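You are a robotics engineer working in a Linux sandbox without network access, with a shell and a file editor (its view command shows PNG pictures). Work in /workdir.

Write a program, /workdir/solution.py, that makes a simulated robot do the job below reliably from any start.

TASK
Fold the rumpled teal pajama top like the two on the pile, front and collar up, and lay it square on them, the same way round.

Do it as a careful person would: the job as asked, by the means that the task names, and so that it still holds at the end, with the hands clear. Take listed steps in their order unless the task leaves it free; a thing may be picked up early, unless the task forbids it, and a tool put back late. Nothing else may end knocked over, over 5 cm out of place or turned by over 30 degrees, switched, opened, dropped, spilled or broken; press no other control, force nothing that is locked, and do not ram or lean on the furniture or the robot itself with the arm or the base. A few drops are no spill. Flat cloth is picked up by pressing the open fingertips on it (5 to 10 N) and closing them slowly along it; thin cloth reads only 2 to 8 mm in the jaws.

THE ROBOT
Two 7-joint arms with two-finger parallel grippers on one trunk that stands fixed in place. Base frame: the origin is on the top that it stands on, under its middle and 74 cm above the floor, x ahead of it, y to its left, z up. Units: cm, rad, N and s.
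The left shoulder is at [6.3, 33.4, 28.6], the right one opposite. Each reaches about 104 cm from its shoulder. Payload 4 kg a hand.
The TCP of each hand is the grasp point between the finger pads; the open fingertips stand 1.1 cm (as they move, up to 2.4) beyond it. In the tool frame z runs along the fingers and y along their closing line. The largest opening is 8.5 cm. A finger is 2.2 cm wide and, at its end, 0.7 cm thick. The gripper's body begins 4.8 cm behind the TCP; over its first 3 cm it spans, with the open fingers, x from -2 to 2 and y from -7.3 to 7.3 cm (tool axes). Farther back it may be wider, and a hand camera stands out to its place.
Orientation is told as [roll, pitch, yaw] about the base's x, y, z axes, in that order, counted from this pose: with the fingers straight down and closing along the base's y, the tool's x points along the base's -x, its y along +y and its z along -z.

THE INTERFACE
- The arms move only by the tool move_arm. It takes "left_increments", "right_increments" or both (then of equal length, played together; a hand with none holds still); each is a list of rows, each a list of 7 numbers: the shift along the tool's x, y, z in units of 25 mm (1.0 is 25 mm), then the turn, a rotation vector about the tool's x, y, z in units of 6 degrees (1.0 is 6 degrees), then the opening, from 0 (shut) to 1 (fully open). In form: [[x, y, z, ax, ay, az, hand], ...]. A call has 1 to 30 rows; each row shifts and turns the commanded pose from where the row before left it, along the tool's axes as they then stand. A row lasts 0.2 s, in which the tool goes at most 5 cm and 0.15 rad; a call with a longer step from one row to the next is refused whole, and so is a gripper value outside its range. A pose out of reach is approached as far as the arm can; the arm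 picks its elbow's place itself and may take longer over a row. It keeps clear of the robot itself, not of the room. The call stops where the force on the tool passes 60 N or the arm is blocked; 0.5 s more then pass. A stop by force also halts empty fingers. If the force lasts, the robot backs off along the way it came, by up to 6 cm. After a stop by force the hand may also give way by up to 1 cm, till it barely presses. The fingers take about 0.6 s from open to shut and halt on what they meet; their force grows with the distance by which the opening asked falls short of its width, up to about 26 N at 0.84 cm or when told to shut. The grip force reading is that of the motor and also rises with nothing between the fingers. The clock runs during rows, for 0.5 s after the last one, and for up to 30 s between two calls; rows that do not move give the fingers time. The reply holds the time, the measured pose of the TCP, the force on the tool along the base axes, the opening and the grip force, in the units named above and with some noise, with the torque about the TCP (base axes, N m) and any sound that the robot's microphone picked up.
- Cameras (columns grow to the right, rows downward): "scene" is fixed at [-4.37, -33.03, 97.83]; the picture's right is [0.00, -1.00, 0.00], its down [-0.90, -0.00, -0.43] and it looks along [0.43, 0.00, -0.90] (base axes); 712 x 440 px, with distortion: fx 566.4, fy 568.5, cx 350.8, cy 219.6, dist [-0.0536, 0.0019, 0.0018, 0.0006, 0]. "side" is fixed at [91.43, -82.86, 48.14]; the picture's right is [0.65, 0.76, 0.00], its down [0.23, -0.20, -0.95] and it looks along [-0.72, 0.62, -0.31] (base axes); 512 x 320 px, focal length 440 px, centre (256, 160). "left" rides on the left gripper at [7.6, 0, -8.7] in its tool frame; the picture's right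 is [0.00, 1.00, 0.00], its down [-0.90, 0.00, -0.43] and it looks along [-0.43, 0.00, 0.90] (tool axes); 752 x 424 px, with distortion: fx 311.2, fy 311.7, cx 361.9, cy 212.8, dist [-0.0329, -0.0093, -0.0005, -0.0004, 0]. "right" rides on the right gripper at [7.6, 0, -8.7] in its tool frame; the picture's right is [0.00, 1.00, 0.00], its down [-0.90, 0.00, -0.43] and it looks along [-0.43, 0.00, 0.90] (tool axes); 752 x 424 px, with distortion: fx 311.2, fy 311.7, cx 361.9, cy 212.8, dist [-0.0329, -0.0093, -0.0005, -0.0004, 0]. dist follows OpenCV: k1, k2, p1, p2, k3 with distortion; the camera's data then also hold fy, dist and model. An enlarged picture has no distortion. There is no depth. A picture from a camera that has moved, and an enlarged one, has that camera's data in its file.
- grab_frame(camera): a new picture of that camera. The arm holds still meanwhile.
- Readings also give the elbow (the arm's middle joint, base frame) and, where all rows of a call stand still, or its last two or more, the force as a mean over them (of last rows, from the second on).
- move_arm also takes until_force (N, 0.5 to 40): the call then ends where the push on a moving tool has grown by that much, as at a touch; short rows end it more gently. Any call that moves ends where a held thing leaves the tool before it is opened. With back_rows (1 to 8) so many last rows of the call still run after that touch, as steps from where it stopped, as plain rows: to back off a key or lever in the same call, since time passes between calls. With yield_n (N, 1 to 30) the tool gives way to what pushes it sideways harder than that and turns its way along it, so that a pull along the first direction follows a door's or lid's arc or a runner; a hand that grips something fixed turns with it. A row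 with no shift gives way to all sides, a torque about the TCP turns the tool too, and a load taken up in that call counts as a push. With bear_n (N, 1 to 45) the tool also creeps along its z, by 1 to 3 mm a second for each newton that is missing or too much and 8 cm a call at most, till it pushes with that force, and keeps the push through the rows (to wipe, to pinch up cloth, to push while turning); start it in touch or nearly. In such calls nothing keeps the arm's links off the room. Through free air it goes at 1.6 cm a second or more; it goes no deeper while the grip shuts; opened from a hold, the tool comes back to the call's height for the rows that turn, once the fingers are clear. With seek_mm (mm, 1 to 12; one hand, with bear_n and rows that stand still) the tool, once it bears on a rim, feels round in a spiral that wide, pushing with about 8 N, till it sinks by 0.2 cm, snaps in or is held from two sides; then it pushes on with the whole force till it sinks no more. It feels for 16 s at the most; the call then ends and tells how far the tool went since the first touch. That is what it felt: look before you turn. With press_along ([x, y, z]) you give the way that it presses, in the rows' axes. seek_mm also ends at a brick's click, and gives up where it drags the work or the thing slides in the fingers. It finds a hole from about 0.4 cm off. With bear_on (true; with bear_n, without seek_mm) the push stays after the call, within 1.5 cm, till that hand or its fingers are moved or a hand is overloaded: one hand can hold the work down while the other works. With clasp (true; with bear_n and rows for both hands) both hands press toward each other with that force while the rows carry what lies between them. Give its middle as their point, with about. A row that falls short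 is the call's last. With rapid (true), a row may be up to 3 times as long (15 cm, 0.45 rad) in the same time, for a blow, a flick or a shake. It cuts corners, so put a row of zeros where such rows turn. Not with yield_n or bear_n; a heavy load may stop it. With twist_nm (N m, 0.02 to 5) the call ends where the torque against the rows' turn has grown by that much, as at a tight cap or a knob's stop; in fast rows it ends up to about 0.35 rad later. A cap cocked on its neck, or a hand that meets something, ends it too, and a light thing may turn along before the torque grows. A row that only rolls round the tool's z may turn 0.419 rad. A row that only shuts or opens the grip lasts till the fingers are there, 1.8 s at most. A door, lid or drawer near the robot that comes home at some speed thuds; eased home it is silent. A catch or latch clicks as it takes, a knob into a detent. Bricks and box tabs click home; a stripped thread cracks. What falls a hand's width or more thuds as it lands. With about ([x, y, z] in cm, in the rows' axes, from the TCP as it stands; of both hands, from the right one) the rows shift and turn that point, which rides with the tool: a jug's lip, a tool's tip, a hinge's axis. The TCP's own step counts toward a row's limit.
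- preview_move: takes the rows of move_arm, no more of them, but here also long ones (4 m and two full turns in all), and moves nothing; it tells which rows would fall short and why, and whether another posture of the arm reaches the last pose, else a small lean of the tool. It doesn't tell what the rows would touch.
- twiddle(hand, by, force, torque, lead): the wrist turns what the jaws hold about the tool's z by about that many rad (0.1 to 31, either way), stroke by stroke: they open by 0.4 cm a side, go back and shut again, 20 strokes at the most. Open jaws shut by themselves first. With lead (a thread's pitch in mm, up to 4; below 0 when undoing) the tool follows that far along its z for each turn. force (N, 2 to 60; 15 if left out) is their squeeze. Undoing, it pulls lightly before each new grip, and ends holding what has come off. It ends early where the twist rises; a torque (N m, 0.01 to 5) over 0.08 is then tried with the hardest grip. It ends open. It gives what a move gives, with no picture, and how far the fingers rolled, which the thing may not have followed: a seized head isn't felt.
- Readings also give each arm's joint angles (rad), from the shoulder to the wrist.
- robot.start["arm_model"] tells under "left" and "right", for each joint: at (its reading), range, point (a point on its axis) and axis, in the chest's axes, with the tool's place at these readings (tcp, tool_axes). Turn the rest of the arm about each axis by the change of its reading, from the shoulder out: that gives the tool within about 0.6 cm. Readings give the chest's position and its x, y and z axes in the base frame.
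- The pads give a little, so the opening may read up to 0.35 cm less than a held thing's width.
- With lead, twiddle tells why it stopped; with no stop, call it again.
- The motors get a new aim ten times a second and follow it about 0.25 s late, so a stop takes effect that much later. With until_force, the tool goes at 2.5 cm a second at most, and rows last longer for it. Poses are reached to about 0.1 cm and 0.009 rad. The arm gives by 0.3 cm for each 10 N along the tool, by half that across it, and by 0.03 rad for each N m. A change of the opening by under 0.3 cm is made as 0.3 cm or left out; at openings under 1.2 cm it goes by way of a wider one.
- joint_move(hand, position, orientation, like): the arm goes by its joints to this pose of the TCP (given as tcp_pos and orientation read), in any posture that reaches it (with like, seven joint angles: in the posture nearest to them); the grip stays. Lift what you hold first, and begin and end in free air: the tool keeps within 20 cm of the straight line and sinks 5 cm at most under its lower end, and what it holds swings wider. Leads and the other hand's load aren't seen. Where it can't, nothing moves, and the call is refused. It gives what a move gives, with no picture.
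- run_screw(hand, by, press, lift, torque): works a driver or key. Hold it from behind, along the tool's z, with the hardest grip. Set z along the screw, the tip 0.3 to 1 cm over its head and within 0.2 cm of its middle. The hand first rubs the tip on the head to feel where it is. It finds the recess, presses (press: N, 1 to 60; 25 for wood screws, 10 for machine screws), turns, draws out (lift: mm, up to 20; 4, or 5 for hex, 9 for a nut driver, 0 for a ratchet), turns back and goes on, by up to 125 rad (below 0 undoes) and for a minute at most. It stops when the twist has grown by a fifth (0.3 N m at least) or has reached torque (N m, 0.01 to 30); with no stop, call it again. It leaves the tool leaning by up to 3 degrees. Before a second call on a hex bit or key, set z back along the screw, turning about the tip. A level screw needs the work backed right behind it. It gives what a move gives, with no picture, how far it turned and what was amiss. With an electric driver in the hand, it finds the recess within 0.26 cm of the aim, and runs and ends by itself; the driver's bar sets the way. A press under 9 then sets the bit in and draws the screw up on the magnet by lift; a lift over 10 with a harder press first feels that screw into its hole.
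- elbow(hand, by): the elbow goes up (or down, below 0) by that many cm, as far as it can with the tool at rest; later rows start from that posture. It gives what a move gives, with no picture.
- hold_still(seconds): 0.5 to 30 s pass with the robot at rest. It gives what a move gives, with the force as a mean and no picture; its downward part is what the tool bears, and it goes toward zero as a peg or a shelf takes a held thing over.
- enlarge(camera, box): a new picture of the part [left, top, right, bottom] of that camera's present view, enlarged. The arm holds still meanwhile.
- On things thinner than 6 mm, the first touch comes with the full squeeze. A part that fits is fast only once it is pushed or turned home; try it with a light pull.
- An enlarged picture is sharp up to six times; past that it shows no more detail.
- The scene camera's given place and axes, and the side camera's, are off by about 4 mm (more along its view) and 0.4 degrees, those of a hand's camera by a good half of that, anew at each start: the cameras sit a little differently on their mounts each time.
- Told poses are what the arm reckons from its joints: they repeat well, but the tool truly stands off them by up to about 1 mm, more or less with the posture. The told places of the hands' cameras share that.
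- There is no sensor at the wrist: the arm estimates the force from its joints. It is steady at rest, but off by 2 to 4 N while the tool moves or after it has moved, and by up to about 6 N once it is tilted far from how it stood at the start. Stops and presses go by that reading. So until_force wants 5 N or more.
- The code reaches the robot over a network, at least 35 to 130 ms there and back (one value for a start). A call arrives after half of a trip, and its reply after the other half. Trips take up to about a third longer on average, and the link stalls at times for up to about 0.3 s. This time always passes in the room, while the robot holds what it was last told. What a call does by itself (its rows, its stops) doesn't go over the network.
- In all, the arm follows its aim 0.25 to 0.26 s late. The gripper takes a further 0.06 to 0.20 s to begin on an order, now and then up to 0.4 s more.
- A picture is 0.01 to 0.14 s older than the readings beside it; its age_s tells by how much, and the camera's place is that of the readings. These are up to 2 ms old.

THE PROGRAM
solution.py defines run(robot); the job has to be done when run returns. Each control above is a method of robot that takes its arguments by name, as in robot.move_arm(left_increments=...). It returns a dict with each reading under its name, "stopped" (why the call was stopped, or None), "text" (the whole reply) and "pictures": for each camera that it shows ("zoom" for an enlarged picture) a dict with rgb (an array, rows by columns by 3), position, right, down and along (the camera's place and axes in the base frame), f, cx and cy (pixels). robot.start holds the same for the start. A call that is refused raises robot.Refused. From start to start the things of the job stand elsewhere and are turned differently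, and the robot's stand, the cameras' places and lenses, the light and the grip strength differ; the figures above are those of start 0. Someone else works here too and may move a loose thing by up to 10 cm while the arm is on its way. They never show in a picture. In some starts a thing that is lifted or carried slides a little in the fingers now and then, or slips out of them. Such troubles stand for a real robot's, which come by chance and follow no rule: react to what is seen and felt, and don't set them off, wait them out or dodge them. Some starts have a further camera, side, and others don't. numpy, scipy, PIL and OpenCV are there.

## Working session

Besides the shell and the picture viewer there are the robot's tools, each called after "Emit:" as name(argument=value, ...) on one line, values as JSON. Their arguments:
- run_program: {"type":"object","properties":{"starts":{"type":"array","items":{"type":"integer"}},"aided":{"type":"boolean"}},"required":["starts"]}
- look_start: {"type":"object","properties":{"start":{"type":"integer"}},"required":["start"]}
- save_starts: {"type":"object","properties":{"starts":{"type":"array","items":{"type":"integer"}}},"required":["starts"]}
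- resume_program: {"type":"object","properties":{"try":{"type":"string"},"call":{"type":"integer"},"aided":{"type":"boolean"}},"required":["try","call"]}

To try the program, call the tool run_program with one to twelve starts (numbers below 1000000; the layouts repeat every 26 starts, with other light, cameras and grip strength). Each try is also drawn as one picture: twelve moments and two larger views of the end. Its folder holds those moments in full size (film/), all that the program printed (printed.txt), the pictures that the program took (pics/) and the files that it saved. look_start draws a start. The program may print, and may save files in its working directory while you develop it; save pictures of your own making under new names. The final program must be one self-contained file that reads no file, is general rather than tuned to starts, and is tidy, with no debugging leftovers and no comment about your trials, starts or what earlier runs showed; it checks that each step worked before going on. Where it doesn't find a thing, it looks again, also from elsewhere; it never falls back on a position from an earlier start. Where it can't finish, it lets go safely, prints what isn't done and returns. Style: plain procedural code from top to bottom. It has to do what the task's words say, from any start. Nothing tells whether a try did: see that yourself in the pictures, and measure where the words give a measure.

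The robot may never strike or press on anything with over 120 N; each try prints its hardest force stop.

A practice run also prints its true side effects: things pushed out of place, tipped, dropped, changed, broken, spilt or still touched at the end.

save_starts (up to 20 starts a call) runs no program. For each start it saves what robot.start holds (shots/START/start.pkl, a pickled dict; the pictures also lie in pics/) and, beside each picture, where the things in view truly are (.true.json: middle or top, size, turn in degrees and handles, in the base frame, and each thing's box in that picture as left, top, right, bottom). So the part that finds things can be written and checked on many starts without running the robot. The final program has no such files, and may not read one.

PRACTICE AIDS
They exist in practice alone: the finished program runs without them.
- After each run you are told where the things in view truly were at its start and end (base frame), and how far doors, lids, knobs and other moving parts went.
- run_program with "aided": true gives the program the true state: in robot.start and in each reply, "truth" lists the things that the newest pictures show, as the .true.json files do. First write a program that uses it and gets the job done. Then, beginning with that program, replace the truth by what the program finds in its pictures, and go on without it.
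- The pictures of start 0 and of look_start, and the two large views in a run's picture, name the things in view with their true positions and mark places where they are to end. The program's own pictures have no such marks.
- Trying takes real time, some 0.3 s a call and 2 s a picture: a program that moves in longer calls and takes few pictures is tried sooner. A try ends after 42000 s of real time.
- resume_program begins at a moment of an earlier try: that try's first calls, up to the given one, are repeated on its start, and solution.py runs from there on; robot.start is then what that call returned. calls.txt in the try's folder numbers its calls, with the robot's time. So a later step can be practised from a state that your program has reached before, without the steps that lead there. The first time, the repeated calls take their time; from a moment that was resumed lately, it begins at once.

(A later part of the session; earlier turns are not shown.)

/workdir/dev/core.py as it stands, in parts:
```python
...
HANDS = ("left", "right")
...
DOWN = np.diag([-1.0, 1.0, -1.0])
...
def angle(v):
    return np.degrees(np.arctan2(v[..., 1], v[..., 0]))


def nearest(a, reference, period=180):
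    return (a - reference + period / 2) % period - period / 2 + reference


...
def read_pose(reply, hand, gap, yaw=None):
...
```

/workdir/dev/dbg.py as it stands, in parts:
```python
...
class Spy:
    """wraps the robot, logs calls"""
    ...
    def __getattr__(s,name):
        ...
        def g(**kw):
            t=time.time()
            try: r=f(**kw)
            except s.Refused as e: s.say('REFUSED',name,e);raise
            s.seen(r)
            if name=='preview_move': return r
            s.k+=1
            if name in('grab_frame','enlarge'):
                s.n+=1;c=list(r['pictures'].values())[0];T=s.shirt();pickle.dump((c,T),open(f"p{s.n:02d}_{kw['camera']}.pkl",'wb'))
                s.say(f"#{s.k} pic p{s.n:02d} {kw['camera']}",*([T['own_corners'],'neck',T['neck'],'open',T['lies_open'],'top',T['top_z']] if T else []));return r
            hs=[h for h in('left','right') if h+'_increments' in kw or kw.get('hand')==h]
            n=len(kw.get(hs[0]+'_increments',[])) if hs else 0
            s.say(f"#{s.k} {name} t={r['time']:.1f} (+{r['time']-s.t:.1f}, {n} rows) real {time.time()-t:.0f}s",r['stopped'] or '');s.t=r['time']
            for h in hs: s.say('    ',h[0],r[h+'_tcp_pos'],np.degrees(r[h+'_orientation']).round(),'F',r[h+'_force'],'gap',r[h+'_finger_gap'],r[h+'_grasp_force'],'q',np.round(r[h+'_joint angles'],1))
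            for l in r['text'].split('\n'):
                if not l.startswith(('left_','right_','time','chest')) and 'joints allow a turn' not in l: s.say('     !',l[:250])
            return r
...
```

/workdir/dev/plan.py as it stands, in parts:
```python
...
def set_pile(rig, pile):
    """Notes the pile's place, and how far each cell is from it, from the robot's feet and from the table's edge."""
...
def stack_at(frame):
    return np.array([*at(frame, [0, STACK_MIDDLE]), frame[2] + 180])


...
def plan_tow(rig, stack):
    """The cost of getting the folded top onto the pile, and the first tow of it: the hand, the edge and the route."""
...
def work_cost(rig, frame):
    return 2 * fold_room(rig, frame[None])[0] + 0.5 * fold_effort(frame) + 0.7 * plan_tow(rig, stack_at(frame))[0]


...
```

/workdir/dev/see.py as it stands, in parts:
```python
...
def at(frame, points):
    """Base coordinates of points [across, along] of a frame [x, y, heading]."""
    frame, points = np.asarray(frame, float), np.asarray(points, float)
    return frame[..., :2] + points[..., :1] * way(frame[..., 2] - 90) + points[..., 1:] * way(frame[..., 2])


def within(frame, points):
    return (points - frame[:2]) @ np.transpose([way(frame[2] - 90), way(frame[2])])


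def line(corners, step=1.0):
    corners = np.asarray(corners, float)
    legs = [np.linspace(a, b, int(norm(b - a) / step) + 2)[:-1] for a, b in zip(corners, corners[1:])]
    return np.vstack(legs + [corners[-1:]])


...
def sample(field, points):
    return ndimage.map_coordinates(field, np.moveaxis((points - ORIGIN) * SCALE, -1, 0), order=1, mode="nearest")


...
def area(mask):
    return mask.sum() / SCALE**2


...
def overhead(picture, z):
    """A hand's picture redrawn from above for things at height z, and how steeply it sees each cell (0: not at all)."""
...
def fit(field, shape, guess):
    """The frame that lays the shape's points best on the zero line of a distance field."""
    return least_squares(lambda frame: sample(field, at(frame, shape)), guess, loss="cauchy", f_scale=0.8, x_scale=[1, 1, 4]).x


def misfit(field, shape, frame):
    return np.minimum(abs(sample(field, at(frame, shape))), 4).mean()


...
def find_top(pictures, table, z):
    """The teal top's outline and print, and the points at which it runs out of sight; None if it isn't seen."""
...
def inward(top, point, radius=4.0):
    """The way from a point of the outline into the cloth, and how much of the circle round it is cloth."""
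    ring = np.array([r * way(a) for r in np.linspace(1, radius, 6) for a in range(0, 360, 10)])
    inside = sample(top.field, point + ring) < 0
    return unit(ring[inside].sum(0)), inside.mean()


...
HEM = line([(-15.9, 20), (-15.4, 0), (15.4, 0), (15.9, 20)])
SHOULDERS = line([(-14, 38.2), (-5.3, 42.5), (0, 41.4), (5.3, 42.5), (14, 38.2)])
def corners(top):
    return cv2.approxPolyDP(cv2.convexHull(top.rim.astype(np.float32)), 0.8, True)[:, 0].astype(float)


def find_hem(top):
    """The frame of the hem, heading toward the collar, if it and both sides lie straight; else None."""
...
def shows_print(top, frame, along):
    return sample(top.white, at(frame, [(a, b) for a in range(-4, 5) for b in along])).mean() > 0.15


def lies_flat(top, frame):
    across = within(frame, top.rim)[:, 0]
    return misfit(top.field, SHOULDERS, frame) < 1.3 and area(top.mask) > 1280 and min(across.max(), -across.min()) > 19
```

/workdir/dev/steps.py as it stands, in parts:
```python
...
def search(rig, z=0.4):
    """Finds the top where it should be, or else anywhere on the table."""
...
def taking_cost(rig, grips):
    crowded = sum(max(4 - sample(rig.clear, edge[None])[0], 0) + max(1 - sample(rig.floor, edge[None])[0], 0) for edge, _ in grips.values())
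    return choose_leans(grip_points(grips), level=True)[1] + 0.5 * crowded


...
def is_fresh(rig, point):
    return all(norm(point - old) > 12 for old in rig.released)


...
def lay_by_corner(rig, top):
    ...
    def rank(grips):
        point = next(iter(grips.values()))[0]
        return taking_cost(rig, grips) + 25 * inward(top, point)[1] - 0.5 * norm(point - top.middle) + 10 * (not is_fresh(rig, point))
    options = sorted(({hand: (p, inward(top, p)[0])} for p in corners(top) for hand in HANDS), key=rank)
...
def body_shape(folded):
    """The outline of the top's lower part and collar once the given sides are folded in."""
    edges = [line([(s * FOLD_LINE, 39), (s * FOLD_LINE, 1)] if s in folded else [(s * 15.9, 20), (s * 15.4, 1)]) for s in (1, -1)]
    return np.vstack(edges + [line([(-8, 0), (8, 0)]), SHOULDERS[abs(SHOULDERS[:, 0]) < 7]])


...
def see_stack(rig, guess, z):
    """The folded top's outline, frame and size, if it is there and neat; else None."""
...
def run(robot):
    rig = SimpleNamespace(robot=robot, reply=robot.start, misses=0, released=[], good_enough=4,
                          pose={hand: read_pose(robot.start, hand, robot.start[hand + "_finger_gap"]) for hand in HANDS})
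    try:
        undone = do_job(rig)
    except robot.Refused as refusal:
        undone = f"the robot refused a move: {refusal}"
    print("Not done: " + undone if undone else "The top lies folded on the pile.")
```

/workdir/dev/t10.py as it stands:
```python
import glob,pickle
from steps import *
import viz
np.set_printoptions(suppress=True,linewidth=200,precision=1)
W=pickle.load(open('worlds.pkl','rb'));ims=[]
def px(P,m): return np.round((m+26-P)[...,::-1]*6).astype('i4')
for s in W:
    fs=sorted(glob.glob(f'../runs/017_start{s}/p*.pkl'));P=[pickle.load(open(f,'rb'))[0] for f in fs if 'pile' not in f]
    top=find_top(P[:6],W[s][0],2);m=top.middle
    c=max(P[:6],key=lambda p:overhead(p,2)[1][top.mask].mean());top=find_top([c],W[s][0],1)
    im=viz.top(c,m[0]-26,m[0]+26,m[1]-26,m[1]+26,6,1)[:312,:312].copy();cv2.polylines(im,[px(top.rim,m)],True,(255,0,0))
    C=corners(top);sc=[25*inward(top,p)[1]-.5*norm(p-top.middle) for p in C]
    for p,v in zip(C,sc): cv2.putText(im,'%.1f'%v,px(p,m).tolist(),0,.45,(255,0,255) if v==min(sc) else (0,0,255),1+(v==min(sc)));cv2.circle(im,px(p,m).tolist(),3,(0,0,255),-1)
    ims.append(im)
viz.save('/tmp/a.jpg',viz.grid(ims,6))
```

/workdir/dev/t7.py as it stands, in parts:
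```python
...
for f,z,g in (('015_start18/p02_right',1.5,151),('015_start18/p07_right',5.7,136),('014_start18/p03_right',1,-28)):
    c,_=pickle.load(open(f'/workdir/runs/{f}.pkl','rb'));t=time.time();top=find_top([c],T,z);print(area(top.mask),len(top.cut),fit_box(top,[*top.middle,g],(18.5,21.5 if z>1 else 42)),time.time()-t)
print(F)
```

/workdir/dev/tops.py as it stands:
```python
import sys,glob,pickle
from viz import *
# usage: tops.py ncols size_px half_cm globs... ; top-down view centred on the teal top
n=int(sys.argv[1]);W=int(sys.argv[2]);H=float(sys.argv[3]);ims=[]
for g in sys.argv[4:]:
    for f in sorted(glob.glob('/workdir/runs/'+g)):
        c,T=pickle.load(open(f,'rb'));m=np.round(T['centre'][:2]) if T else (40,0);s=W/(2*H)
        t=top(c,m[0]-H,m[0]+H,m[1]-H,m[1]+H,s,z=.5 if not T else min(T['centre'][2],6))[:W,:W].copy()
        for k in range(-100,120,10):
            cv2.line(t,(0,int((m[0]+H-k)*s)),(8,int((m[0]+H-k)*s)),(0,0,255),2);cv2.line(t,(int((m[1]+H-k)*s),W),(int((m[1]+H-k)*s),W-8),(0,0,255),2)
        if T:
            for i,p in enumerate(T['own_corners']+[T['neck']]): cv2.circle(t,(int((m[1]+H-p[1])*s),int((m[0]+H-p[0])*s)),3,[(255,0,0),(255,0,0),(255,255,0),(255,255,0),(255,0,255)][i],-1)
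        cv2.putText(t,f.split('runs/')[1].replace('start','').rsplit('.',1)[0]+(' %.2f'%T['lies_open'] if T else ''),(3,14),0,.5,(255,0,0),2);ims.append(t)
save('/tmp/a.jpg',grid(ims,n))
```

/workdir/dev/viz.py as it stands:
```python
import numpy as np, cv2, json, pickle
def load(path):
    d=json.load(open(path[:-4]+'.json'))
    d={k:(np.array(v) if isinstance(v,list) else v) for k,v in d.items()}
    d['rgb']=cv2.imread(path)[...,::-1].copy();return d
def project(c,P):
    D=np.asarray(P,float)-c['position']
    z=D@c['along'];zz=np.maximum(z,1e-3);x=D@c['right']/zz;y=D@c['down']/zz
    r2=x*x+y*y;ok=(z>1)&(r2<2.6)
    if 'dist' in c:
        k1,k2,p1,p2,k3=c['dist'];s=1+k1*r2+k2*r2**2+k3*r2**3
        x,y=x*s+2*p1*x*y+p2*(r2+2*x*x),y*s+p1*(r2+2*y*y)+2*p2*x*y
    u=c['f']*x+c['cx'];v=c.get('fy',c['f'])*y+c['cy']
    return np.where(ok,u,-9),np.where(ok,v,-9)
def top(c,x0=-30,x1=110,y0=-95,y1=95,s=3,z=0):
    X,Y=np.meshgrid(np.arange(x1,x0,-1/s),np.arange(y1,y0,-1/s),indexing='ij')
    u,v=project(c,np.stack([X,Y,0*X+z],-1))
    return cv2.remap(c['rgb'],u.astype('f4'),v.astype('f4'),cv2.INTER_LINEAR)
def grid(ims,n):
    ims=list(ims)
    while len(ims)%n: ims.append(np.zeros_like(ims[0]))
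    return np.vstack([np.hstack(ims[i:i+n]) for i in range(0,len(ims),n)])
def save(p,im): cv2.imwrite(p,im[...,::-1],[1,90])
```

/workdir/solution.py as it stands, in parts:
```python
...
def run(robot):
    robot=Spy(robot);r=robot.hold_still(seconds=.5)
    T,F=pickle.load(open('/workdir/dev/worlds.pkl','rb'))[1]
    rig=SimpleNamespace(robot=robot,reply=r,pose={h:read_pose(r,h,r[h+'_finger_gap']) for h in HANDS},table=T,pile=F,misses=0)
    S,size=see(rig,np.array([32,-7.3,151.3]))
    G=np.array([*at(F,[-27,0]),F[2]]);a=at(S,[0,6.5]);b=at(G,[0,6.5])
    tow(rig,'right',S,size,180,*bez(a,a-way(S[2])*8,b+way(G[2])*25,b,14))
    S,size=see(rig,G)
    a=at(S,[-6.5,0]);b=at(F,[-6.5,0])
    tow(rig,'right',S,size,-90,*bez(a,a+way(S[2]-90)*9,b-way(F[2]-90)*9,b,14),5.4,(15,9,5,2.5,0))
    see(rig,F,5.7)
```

View /tmp/a.jpg

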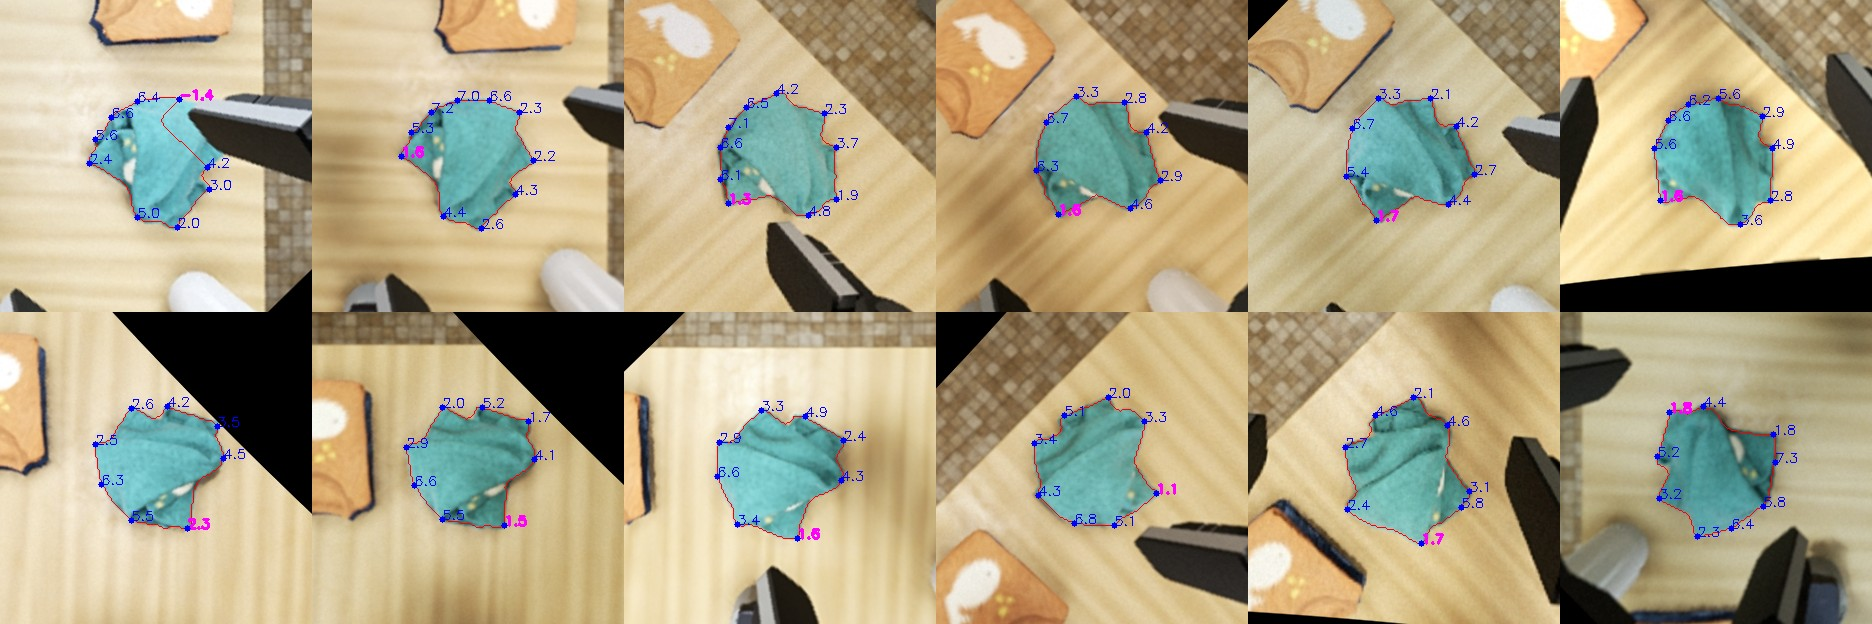

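```bash
cd /workdir/dev; python3 tops.py 3 500 16 '017_start10/p06*' '017_start14/p06*' '017_start24/p04*'
```

```text
(no output)
```

View /tmp/a.jpg

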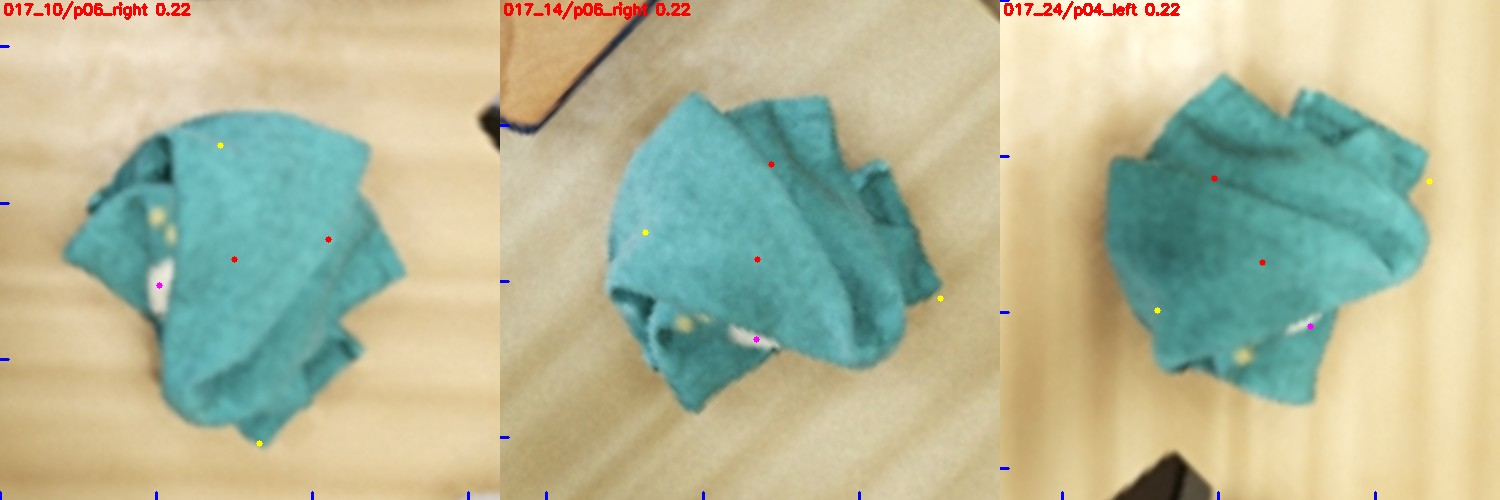

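```bash
cd /workdir/dev; cat >> see.py <<'E'


def cuff_likeness(top, point):
    """Near 1 where a corner is one end of a straight edge as long as a cuff, with both its ends square; else 0."""
    best = 0
    for other in corners(top):
        if 6 < norm(other - point) < 11:
            middle = (point + other) / 2
            heading = nearest(angle(other - point) + 90, angle(top.middle - middle))
            shape = line([(-4.5, 2), (-4.5, 0), (4.5, 0), (4.5, 2)], 0.5)
            best = max(best, 1 - misfit(top.field, shape, fit(top.field, shape, [*middle, heading])) / 0.5)
    return best
E
sed -i 's/sc=\[25\*inward(top,p)\[1\]-.5\*norm(p-top.middle) for p in C\]/sc=[25*inward(top,p)[1]-.5*norm(p-top.middle)-6*cuff_likeness(top,p) for p in C]/' t10.py; python3 t10.py && echo ok
```

```text
ok
```

View /tmp/a.jpg

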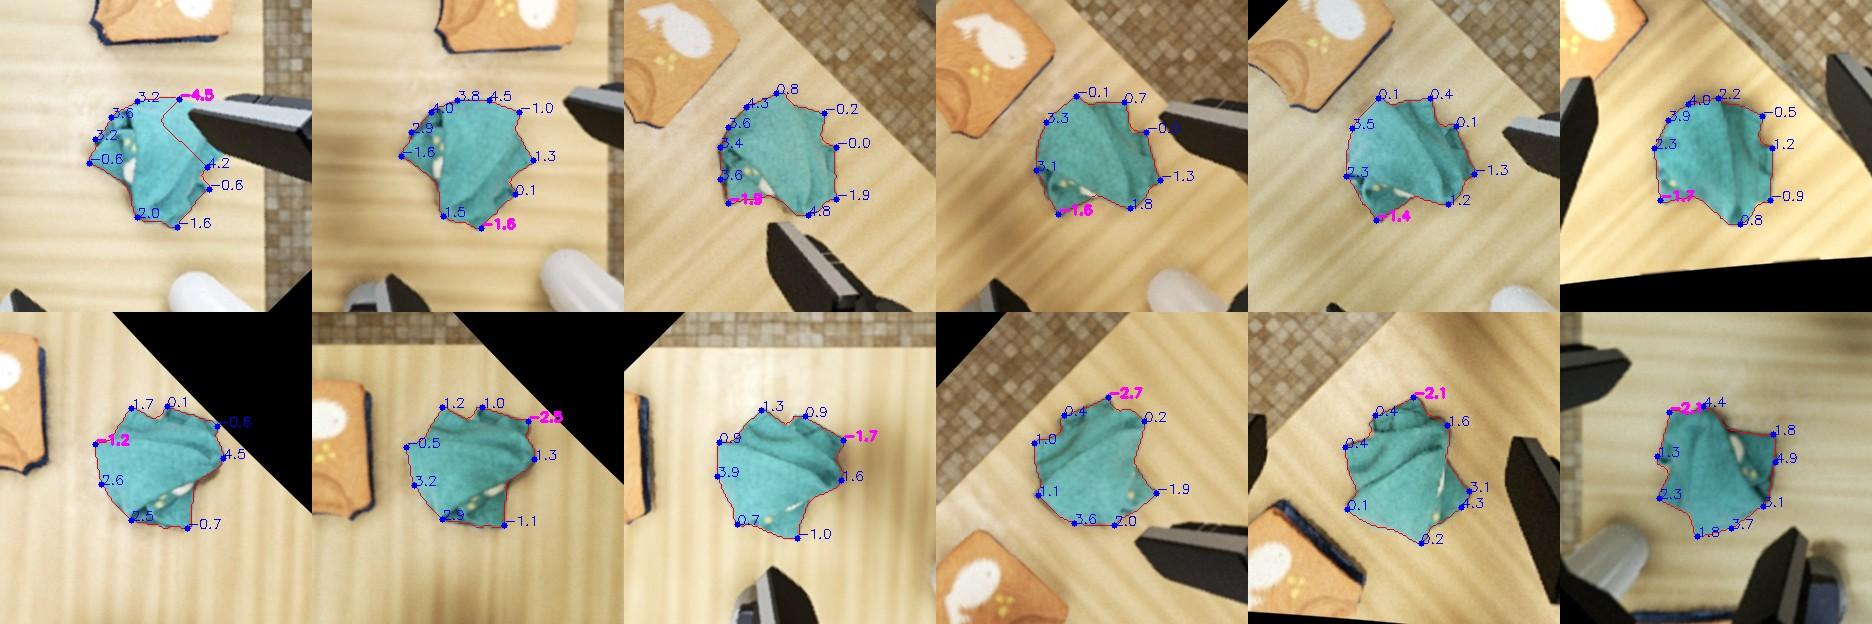

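```bash
cd /workdir/dev; python3 - <<'E'
s=open('see.py').read()
s=s[:s.index('def cuff_likeness')]+'''def cuff_likeness(top, point):
    """Near 1 where a corner is one end of a straight edge as long as a cuff, with both its ends square; else 0."""
    best = 0
    for other in corners(top):
        if 6 < norm(other - point) < 11:
            middle, half = (point + other) / 2, norm(other - point) / 2 + 0.2
            frame = [*middle, nearest(angle(other - point) + 90, angle(top.middle - middle))]
            shape = np.array([(-half, 2.5), (half, 2.5), (-half / 2, 0), (0, 0), (half / 2, 0)])
            best = max(best, 1 - abs(sample(top.field, at(frame, shape))).max() / 1.3)
    return best
'''
open('see.py','w').write(s)
E
sed -i 's/-6\*cuff_likeness/-8*cuff_likeness/' t10.py; python3 t10.py && echo ok
```

```text
ok
```

View /tmp/a.jpg

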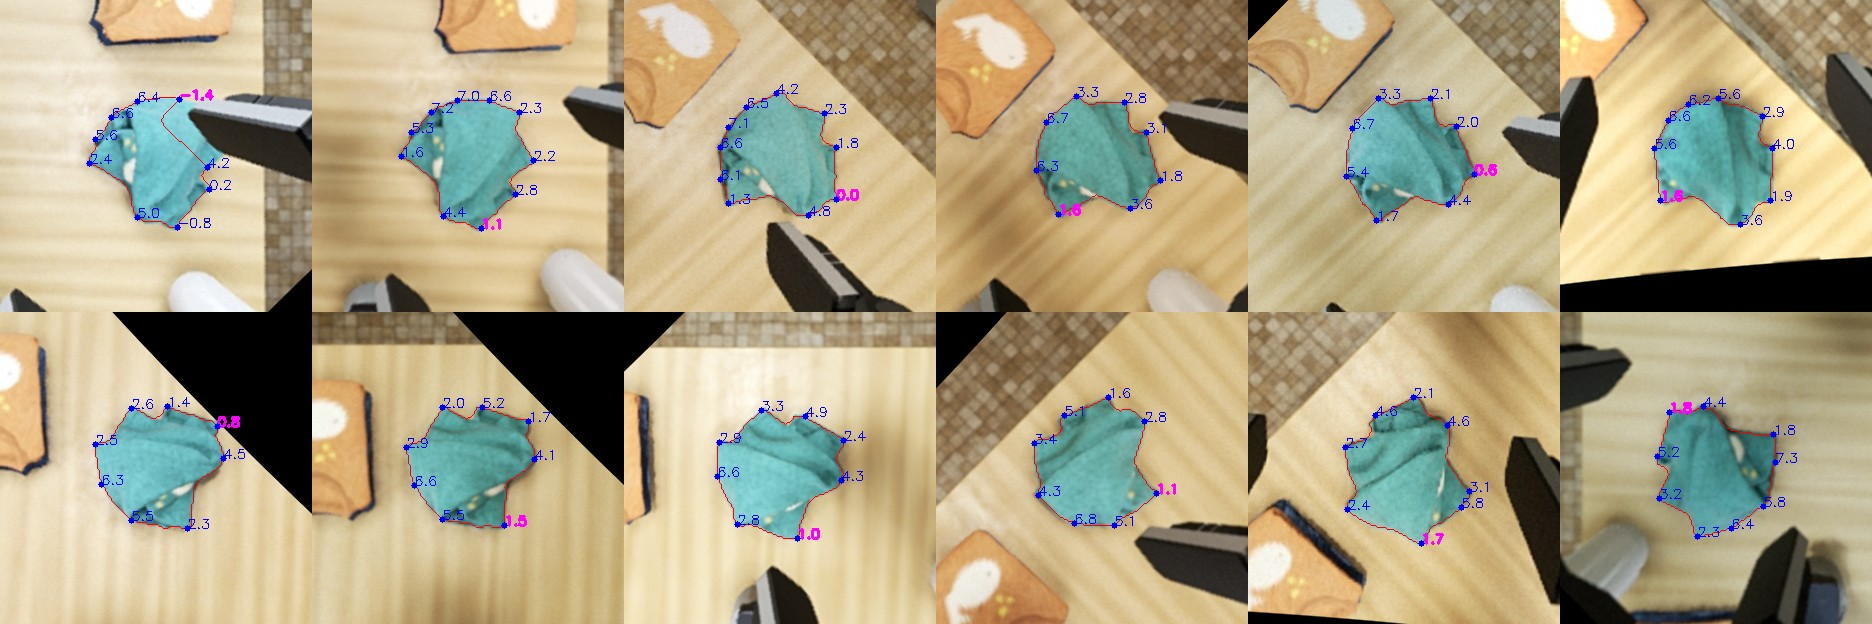

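```bash
cd /workdir/dev; cat > t11.py <<'E'
import glob,pickle
from steps import *
W=pickle.load(open('worlds.pkl','rb'));D=[]
for s in W:
    for f in sorted(glob.glob(f'../runs/017_start{s}/p0*.pkl')):
        c,T=pickle.load(open(f,'rb'));top=find_top([c],W[s][0],1)
        if top is None or len(top.cut)>2 or T is None or overhead(c,1)[1][top.mask].mean()<.85: continue
        D.append((top,np.array(T['own_corners'])[2:,:2],[(p,25*inward(top,p)[1]-.5*norm(p-top.middle)) for p in corners(top)]))
def like(top,point,ex,dep,tol):
    best=0
    for other in corners(top):
        if 6 < norm(other - point) < 11:
            middle, half = (point + other) / 2, norm(other - point) / 2 + ex
            frame = [*middle, nearest(angle(other - point) + 90, angle(top.middle - middle))]
            shape = np.array([(-half, dep), (half, dep), (-half / 2, 0), (0, 0), (half / 2, 0)])
            best = max(best, 1 - abs(sample(top.field, at(frame, shape))).max() / tol)
    return best
print(len(D))
for ex in (.2,.6,1):
  for dep in (1.5,2,2.5):
    for tol in (1.3,2):
      print(ex,dep,tol,sum(norm(K-min(C,key=lambda c:c[1]-8*like(top,c[0],ex,dep,tol))[0],axis=1).min()<3 for top,K,C in D))
E
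python3 t11.py
```

```text
16
0.2 1.5 1.3 11
0.2 1.5 2 11
0.2 2 1.3 12
0.2 2 2 12
0.2 2.5 1.3 8
0.2 2.5 2 12
0.6 1.5 1.3 14
0.6 1.5 2 14
0.6 2 1.3 14
0.6 2 2 13
0.6 2.5 1.3 12
0.6 2.5 2 12
1 1.5 1.3 16
1 1.5 2 14
1 2 1.3 14
1 2 2 14
1 2.5 1.3 14
1 2.5 2 14
```

```bash
cd /workdir/dev; python3 - <<'E'
s=open('see.py').read()
s=s.replace("norm(other - point) / 2 + 0.2","norm(other - point) / 2 + 0.9").replace("[(-half, 2.5), (half, 2.5),","[(-half, 1.6), (half, 1.6),")
open('see.py','w').write(s)
s=open('steps.py').read()
s=s.replace('''        return taking_cost(rig, grips) + 25 * inward(top, point)[1] - 0.5 * norm(point - top.middle) + 10 * (not is_fresh(rig, point))''',
'''        pointed = 0.5 * norm(point - top.middle) - 25 * inward(top, point)[1] + 8 * cuff_likeness(top, point)
        return taking_cost(rig, grips) - pointed + 10 * (not is_fresh(rig, point))''')
open('steps.py','w').write(s)
E
cat > build.py <<'E'
import sys,re
mode=sys.argv[1] if len(sys.argv)>1 else 'dev'
parts=[]
for n in ('core','see','act','plan','steps'):
    s=open(f'/workdir/dev/{n}.py').read()
    if '#---\n' in s: s=s.split('#---\n',1)[1]
    if mode=='final': s='\n'.join(l for l in s.split('\n') if '#dbg' not in l)
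    parts.append(s.strip('\n'))
out='\n\n\n'.join(parts)+'\n'
if mode!='final':
    out+='''

import sys; sys.path.insert(0,'/workdir/dev')
from dbg import *
_run=run
def run(robot): _run(Spy(robot))
'''
    if len(sys.argv)>2: out+=open(sys.argv[2]).read()
open('/workdir/solution.py','w').write(out);compile(out,'s','exec');print(len(out.split('\n')),'lines')
E
cat > mock.py <<'E'
import pickle,glob,time
import steps
from steps import *
np.set_printoptions(suppress=True,linewidth=200,precision=1)
class Fake:
    class Refused(Exception): pass
    pile=None
    def __init__(s):
        s.P={'left':np.array([30,40,35.]),'right':np.array([30,-40,35.])};s.R={h:DOWN.copy() for h in HANDS};s.g={h:8.5 for h in HANDS};s.start=s.reply();s.rows=0
    def say(s,*a): print(*a)
    def reply(s):
        r={'stopped':None,'text':''}
        for h in HANDS: r.update({h+'_tcp_pos':s.P[h],h+'_orientation':Rotation.from_matrix(s.R[h]@DOWN).as_euler('xyz'),h+'_finger_gap':max(s.g[h],.4),h+'_grasp_force':20,h+'_joint angles':[0]*7})
        return r
    def joint_move(s,hand,position,orientation,like): s.P[hand]=np.array(position);s.R[hand]=Rotation.from_euler('xyz',orientation).as_matrix()@DOWN;return s.reply()
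    def move_arm(s,**k):
        for n,rows in k.items():
            h=n.split('_')[0];assert len(rows)<=30
            for r in rows:
                assert norm(r[:3])*2.5<=5 and norm(r[3:6])*6<=8.6,r
                s.P[h]=s.P[h]+s.R[h]@r[:3]*2.5;s.R[h]=s.R[h]@Rotation.from_rotvec(np.array(r[3:6])*6,degrees=True).as_matrix();s.g[h]=r[6]*8.5
        s.rows+=len(rows);return s.reply()
T,F=pickle.load(open('/workdir/dev/worlds.pkl','rb'))[1]
robot=Fake();rig=SimpleNamespace(robot=robot,reply=robot.start,misses=0,released=[],good_enough=4,table=T,pose={h:read_pose(robot.start,h,8.5) for h in HANDS});set_pile(rig,F)
def top_of(f,z=.4): return find_top([pickle.load(open(glob.glob('/workdir/runs/'+f)[0],'rb'))[0]],T,z)
def timed(name,f,*a):
    t=time.time();robot.rows=0;r=f(rig,*a);print('==',name,r,'%.1fs'%(time.time()-t),robot.rows,'rows');return r
if __name__=='__main__':
    timed('corner',lay_by_corner,top_of('017_start1/p06*') or top_of('017_start1/p05*'))
    rig.released=[];timed('ends',lay_by_ends,top_of('009_start1/p01*'))
    for f in ('009_start18/p02*','009_start21/p02*','009_start27/p05*','009_start33/p05*','010_start18/p03*'):
        t=top_of(f);fr=find_hem(t);print(f,fr,area(t.mask),*([] if fr is None else [misfit(t.field,HEM,fr),misfit(t.field,SHOULDERS,fr),shows_print(t,fr,(23,24,25)),lies_flat(t,fr),work_cost(rig,fr)]))
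    t=top_of('009_start18/p02*');timed('hem',lay_by_hem,t,find_hem(t))
    t=top_of('010_start18/p03*');fr=find_hem(t)
    for s in (1,-1): timed('side',fold_side,t,fr,s)
    for k,fo in ((2,[-1]),(3,[-1,1])):
        t=top_of(f'014_start18/p0{k}*');fr=fit(t.field,body_shape(fo),fr);print(fr,misfit(t.field,body_shape(fo),fr))
    timed('cross',fold_across,t,fr)
    steps.look=lambda *a:top_of('015_start18/p02*',1.5)
    t,S,size=see_stack(rig,stack_at(fr),1.5);c,h,e,route=plan_tow(rig,S);timed('tow',tow,t,S,size,h,e,route);print(rig.pose[h],within(F,rig.pose[h][:2]))
E
python3 mock.py
```

```text
>> corner 0.27
>> lay {'right': (array([ 60. , -60.7]), array([0.6, 0.8]))} [  60.  -11. -120.] {'right': 0} 52 turn 3.97
== corner None 0.7s 55 rows
>> ends [(np.float64(0.22238458563125388), array([ 24., -23.,  10.]), {'left': -22.0, 'right': 22.0}), (np.float64(0.013024691358024618), array([  63.,  -29., -180.]), {'left': 22.0, 'right': -22.0})]
>> lay {'left': (array([ 24. , -12.3]), array([1., 0.])), 'right': (array([ 68.7, -25. ]), array([-0.9,  0.5]))} [  63.  -29. -180.] {'left': 22.0, 'right': -22.0} 36 turn -74.0
== ends True 1.7s 52 rows
009_start18/p02* [ 62.  -13.6 159.6] 1170.6666666666667 0.3141783 4.0 True False 3.378206613386444
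009_start21/p02* None 970.5555555555555
009_start27/p05* [ 64.3 -17.8 160.3] 1243.3333333333333 0.15181448 3.3558588 True False 3.349716211023776
009_start33/p05* [ 57.5 -17.6 158.2] 981.5555555555555 0.12108964 4.0 True False 3.3099869123768086
010_start18/p03* [ 24.2  -2.6 -29.5] 1327.6666666666667 0.22550626 1.2721344 False True 4.763860545275188
>> hem option ('right', 'left') -1 0.0 2.59 [ 28.  14. -60.]
>> lay {'right': (array([ 57.6, -26.5]), array([-0.9,  0.3])), 'left': (array([66.9, -0.9]), array([-0.9,  0.3]))} [ 28.  14. -60.] {'right': 13.872, 'left': -13.872} 43 turn -39.8
== hem True 3.1s 52 rows
>> side 1 13.6 2.2 20.0 29.22 -37.11
== side True 0.1s 29 rows
>> side -1 13.4 2.2 18.09 27.14 40.0
== side True 0.1s 29 rows
[ 23.5  -2.6 -29.4] 0.59296143
[ 23.2  -2.8 -28.9] 0.57019913
== cross True 0.1s 29 rows
>> STACK [ 31.4  -7.5 152.1] [19.1 20.3] guess [ 30.   -6.5 151.1] misfit 0.37127373 out 0.88 on pile [-19.9  54.2] 16.08 None
== tow [ 84.2 -30.9 136. ] 0.0s 66 rows
[ 92.7 -39.1  18.2 226.    2.5  35.    0. ] [ -0.  -11.8]
```

```bash
cd /workdir/dev; python3 build.py dev
```

```text
1024 lines
```

Emit:
run_program(starts=[1,0,4,15], aided=true)

```text
start 1: the program ran to its end; ended at 410 s after 150 calls; force stops 0; side effects: none; picture: runs/020_start1/film.png
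truly, at the start (base frame, cm): teal pajama top middle [66.9, -50.0, 2.2], its own corners (two of the hem, then the upper outer ends) [[71.4, -53.3, 0.3], [66.2, -50.0, 0.2], [70.7, -44.1, 0.1], [59.1, -59.6, 0.2]], the middle of its top edge [61.6, -47.8, 0.2], 22% lying open
truly, at the end (base frame, cm): teal pajama top middle [84.7, -32.1, 5.4], its own corners (two of the hem, then the upper outer ends) [[77.4, -27.1, 5.5], [81.7, -22.8, 5.1], [82.3, -26.5, 4.6], [82.2, -39.6, 5.0]], the middle of its top edge [76.7, -25.2, 4.0], 26% lying open; folded pajama top middle [86.0, -32.5, 3.1], turned 46.0 degrees; folded pajama top middle [83.9, -30.7, 1.0], turned 44.0 degrees
The top lies folded on the pile.

start 0: the program ran to its end; ended at 435 s after 147 calls; force stops 0; side effects: none; picture: runs/020_start0/film.png
truly, at the start (base frame, cm): teal pajama top middle [30.4, -25.7, 2.2], its own corners (two of the hem, then the upper outer ends) [[31.8, -31.1, 0.3], [29.9, -25.2, 0.2], [37.1, -23.6, 0.1], [18.3, -28.0, 0.2]], the middle of its top edge [27.8, -20.6, 0.2], 22% lying open; folded pajama top middle [57.7, -26.4, 3.1], turned 1.0 degrees; folded pajama top middle [57.6, -25.6, 1.0], turned -1.0 degrees
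truly, at the end (base frame, cm): teal pajama top middle [42.3, 24.1, 1.5], its own corners (two of the hem, then the upper outer ends) [[47.5, 30.6, 1.1], [44.4, 31.0, 0.9], [41.0, 28.1, 0.9], [46.0, 17.3, 1.5]], the middle of its top edge [50.4, 32.5, 0.2], 27% lying open
Not done: the top does not lie neatly folded on the pile

start 4: the program ran to its end; ended at 406 s after 161 calls; force stops 0; side effects: none; picture: runs/020_start4/film.png
truly, at the start (base frame, cm): teal pajama top middle [46.1, 0.5, 2.2], its own corners (two of the hem, then the upper outer ends) [[50.5, 3.8, 0.3], [45.8, -0.2, 0.2], [41.5, 5.8, 0.1], [52.9, -9.8, 0.2]], the middle of its top edge [42.4, -4.0, 0.2], 22% lying open; folded pajama top middle [56.4, 27.7, 3.1], turned 91.0 degrees; folded pajama top middle [55.6, 27.6, 1.0], turned 89.0 degrees
truly, at the end (base frame, cm): teal pajama top middle [43.6, -10.9, 0.5], its own corners (two of the hem, then the upper outer ends) [[27.8, -33.5, 0.2], [16.7, -3.8, 1.1], [47.1, 9.0, 0.7], [57.8, -22.4, 0.1]], the middle of its top edge [62.3, -4.8, 0.9], 95% lying open
Not done: the top does not lie neatly folded on the pile

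start 15: the program ran to its end; ended at 584 s after 185 calls; force stops 0; side effects: none; picture: runs/020_start15/film.png
truly, at the start (base frame, cm): teal pajama top middle [60.5, 52.9, 2.2], its own corners (two of the hem, then the upper outer ends) [[61.6, 58.3, 0.3], [60.7, 52.2, 0.2], [53.6, 53.9, 0.1], [72.4, 49.6, 0.2]], the middle of its top edge [60.6, 47.1, 0.2], 22% lying open; folded pajama top middle [37.9, 70.1, 3.1], turned 136.0 degrees; folded pajama top middle [37.5, 69.4, 1.0], turned 134.0 degrees
truly, at the end (base frame, cm): teal pajama top middle [45.8, 33.7, 1.5], its own corners (two of the hem, then the upper outer ends) [[29.2, 19.4, 0.2], [35.4, 32.1, 0.7], [64.2, 46.4, 1.7], [36.1, 20.1, 1.2]], the middle of its top edge [54.1, 36.7, 0.1], 35% lying open; folded pajama top middle [37.9, 70.1, 3.1], turned 136.0 degrees; folded pajama top middle [37.5, 69.4, 1.0], turned 134.0 degrees
Not done: the top could not be spread out, so it is not folded
```

```bash
cd /workdir/runs; for s in 1 0; do echo == $s; grep -E '>>|REFUSED|!' 020_start$s/log.txt | sed -E "s/\{'name'.*'centre': (\[[^]]*\]).*'yaw': ([-0-9.]*).*/pile \1 \2/; s/array//g; s/np.float64//g" | cut -c1-230; done
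```

```text
== 1
>> pile [ 81.   -27.67] [ 84.12 -30.66 136.94] pile [84.2, -30.9, 3.1] 46.0
>> STATE area 310.89 hem None
>> corner 0.27
>> lay {'right': (([ 60.33333206, -60.66666794]), ([0.56238376, 0.82687635]))} [  57.  -14. -120.] {'right': 0} 52 turn 4.22
>> STATE area 309.56 hem None
>> corner 0.28
>> lay {'right': (([ 75.33333588, -58.        ]), ([-0.51317665,  0.85828301]))} [ 42. -47. 110.] {'right': 0} 52 turn -10.88
>> STATE area 525.11 hem None
>> ends [((0.22882792339763933), ([ 24., -14.,  20.]), {'left': (-20.77217887845335), 'right': (20.77217887845335)}), ((0.01848522277044435), ([  60.,  -20., -180.]), {'left': (20.77217887845335), 'right': (-20.77217887845335)})]
>> lay {'left': (([27.33333397, -7.        ]), ([ 0.60424814, -0.7967962 ])), 'right': (([ 42., -48.]), ([-0.21989291,  0.97552402]))} [  60.  -20. -180.] {'left': (20.77217887845335), 'right': (-20.77217887845335)} 36 turn -18.99
>> STATE area 1227.89 hem None
>> ends [((0.18488458563125387), ([ 24., -23.,  10.]), {'left': -22.0, 'right': 22.0}), ((0.013024691358024618), ([  63.,  -29., -180.]), {'left': 22.0, 'right': -22.0})]
>> lay {'right': (([ 52.33333206, -47.66666794]), ([0., 1.])), 'left': (([62.66666794,  1.66666663]), ([-0.51220166, -0.85886522]))} [  63.  -29. -180.] {'left': 22.0, 'right': -22.0} 36 turn 11.44
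>> STATE area 997.44 hem None
>> ends [((0.22238458563125388), ([ 24., -23.,  10.]), {'left': -22.0, 'right': 22.0}), ((0.013024691358024618), ([  63.,  -29., -180.]), {'left': 22.0, 'right': -22.0})]
>> lay {'right': (([ 30.66666603, -41.66666794]), ([0.69927236, 0.71485535])), 'left': (([64.        , -5.66666651]), ([-0.67015652, -0.74221981]))} [  63.  -29. -180.] {'left': 22.0, 'right': -22.0} 36 turn 42.75
>> STATE area 1042.11 hem [ 32.66 -29.54  -0.37] misfit 0.18899378 4.0 reach -24.07 22.27 print False work 22.12
>> hem option ('left', 'right') 1 0.0 2.36 [ 28.  14. -60.]
>> hem option ('right', 'left') 1 4.27 2.46 [  52.    2. -120.]
>> lay {'left': (([ 33.14988512, -15.9381778 ]), ([ 0.99997895, -0.00648846])), 'right': (([ 32.47340945, -43.134361  ]), ([ 0.99997895, -0.00648846]))} [ 28.  14. -60.] {'left': -13.872, 'right': 13.872} 43 turn -58.58
>> STATE area 1447.67 hem [ 27.18  15.76 -59.74] misfit 0.25569758 1.3036886 reach -20.58 20.07 print False work 1.75
>> hem option ('left', 'right') 1 0.18 2.26 [ 28.  14. -60.]
>> hem option ('right', 'left') 1 1.41 1.98 [  46.    4. -110.]
>> lay {'left': (([38.97517503, 22.5305397 ]), ([ 0.503871  , -0.86377892])), 'right': (([15.37961429,  8.99800433]), ([ 0.503871  , -0.86377892]))} [ 28.  14. -60.] {'left': -13.872, 'right': 13.872} 43 turn 0.16
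>> STATE area 1444.78 hem [ 27.38  15.36 -60.27] misfit 0.2819548 1.1674283 reach -21.09 20.13 print False work 1.69
>> side 1 13.7 2.2 17.05 31.5 -12.94
>> FOLDED [1] [ 28.07  15.05 -56.24] 0.48564088
>> side -1 12.4 2.2 15.51 33.3 2.04
>> FOLDED [1, -1] [ 29.25  15.24 -63.98] 0.62231964
>> pile [ 84.12 -30.66] [ 84.21 -30.85 136.4 ] pile [84.2, -30.9, 3.1] 46.0
>> STACK [ 32.37   8.13 118.73] [17.25 21.34] guess [ 32.63   8.32 116.02] misfit 0.31956014 out 1.37 on pile [-7.52 64.42] -17.67 pile [84.2, -30.9, 3.1] 46.0
>> tow 1.61 right 180 [ 29.25  13.83 298.73  29.25  13.83 325.89  43.19   4.38 325.89  43.19   4.38 325.89  57.13  -5.06 325.89  57.13  -5.06 316.4   79.5  -26.37 316.4 ]
>> STACK [ 84.92 -31.77 137.68] [17.12 20.56] guess [ 84.21 -30.85 136.4 ] misfit 0.33293867 out 1.1 on pile [-0.18 -1.14] 1.27 pile [86.0, -32.5, 3.1] 46.0
== 0
>> pile [ 57.67 -22.  ] [ 57.61 -25.91  91.73] pile [57.7, -26.4, 3.1] 1.0
>> STATE area 321.89 hem None
>> corner 0.32
>> lay {'right': (([ 18.        , -29.33333397]), ([0.98363979, 0.18014649]))} [ 27.  34. -80.] {'right': 0} 52 turn 89.62
>> STATE area 321.0 hem None
>> corner 0.27
>> lay {'left': (([ 29.66666603, -14.66666698]), ([ 0.37224158, -0.92813588]))} [  57.   70. -120.] {'left': 0} 52 turn -51.85
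>> STATE area 560.33 hem None
>> ends [((0.210205600108964), ([ 21.,  25., -10.]), {'left': -22.0, 'right': 22.0}), ((0.0), ([  63.,   16., -180.]), {'left': 22.0, 'right': -22.0})]
>> lay {'right': (([36., 29.]), ([0.31513421, 0.94904712])), 'left': (([57.66666794, 71.        ]), ([-0.7547431 , -0.65602046]))} [  63.   16. -180.] {'left': 22.0, 'right': -22.0} 36 turn 26.53
>> STATE area 879.11 hem None
>> ends [((0.19770560010896399), ([ 21.,  25., -10.]), {'left': -22.0, 'right': 22.0}), ((0.0), ([  63.,   16., -180.]), {'left': 22.0, 'right': -22.0})]
>> lay {'right': (([64.        , -5.33333349]), ([-0.88435533,  0.46681437])), 'left': (([43.66666794, 39.66666794]), ([ 0.74568908, -0.66629408]))} [  63.   16. -180.] {'left': 22.0, 'right': -22.0} 36 turn -20.94
>> STATE area 888.89 hem None
>> ends [((0.19770560010896399), ([ 21.,  25., -10.]), {'left': -22.0, 'right': 22.0}), ((0.0), ([  63.,   16., -180.]), {'left': 22.0, 'right': -22.0})]
>> lay {'left': (([65.33333588, 40.        ]), ([-0.65854744, -0.75253921])), 'right': (([36.66666794,  1.66666663]), ([0.61251457, 0.79045929]))} [  63.   16. -180.] {'left': 22.0, 'right': -22.0} 36 turn 36.46
>> STATE area 1077.33 hem [ 48.52  32.43 -90.22] misfit 0.20524158 3.5859094 reach -18.79 15.78 print False work 7.79
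>> hem option ('left', 'right') 1 0.0 2.45 [  44.   30. -110.]
>> lay {'left': (([62.13807636, 35.98223177]), ([-0.00383982, -0.99999263])), 'right': (([34.9248375 , 32.58670072]), ([-0.00383982, -0.99999263]))} [  44.   30. -110.] {'left': -13.872, 'right': 13.872} 43 turn -27.11
>> STATE area 1087.0 hem [32.28 16.15  0.04] misfit 0.19975728 4.0 reach -20.5 23.5 print False work 14.09
>> hem option ('left', 'right') 1 0.0 2.4 [  44.   30. -110.]
>> hem option ('right', 'left') 1 4.0 1.36 [  54.   28. -140.]
>> lay {'left': (([32.47293886, 29.74521123]), ([0.99999977, 0.00068027])), 'right': (([32.49144226,  2.54521752]), ([0.99999977, 0.00068027]))} [  44.   30. -110.] {'left': -13.872, 'right': 13.872} 43 turn -110.04
>> STATE area 1434.44 hem [ 45.07  31.76 248.41] misfit 0.4724677 1.2002186 reach -20.21 19.21 print False work 2.29
>> side 1 14.9 2.2 16.13 28.38 -40.0
>> FOLDED [1] [ 45.32  31.23 249.13] 0.3026796
>> side -1 13.4 2.2 16.17 31.04 25.87
>> FOLDED [1, -1] [ 45.36  31.07 241.77] 0.7853907
>> pile [ 57.61 -25.91] [ 57.66 -25.93  91.81] pile [57.7, -26.4, 3.1] 1.0
>> STACK [ 42.83  24.98 422.04] [17.27 22.06] guess [ 41.72  24.29 421.77] misfit 0.27010822 out 1.26 on pile [-13.21  51.35] -29.78 pile [57.7, -26.4, 3.1] 1.0
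```

```bash
cd /workdir/dev; cat > seq.py <<'E'
import sys,glob,pickle,re
from viz import *
# usage: seq.py ncols size half runglob [first] : the pictures that precede a STATE/FOLDED/STACK note
n=int(sys.argv[1]);W=int(sys.argv[2]);H0=float(sys.argv[3]);ims=[]
for g in sys.argv[4:]:
  g,_,kinds=g.partition(':');kinds=kinds or 'STATE|FOLDED|STACK|STRIP'
  for d in sorted(glob.glob('/workdir/runs/'+g)):
    last=None
    for l in open(d+'/log.txt'):
        m=re.match(r'#(\d+) pic (p\d+) (\w+)',l)
        if m: last=m
        k=re.match(r'>> (%s)'%kinds,l)
        if k and last:
            c,T=pickle.load(open(f'{d}/{last[2]}_{last[3]}.pkl','rb'));H=H0*(.55 if k[1]=='STACK' else 1)
            if T: m=np.round(T['centre'][:2]);z=min(T['centre'][2],6)
            else:
                v=re.search(r'mid \[ *([-\d.]+) +([-\d.]+) *\] ([\d.]+)',l);m=np.round([float(v[1]),float(v[2])]);z=float(v[3])
            s=W/(2*H);t=top(c,m[0]-H,m[0]+H,m[1]-H,m[1]+H,s,z=z);t=cv2.resize(t,(W,W))
            if T:
                for i,p in enumerate(T['own_corners']+[T['neck']]): cv2.circle(t,(int((m[1]+H-p[1])*s),int((m[0]+H-p[0])*s)),3,[(255,0,0),(255,0,0),(255,255,0),(255,255,0),(255,0,255)][i],-1)
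            cv2.putText(t,d.split('start')[1]+' #'+last[1]+' '+k[1][:5]+' %d,%d'%tuple(m),(3,14),0,.5,(255,0,0),2);ims.append(t)
save('/tmp/a.jpg',grid(ims,n))
E
python3 seq.py 7 265 34 020_start1 020_start0
```

```text
(no output)
```

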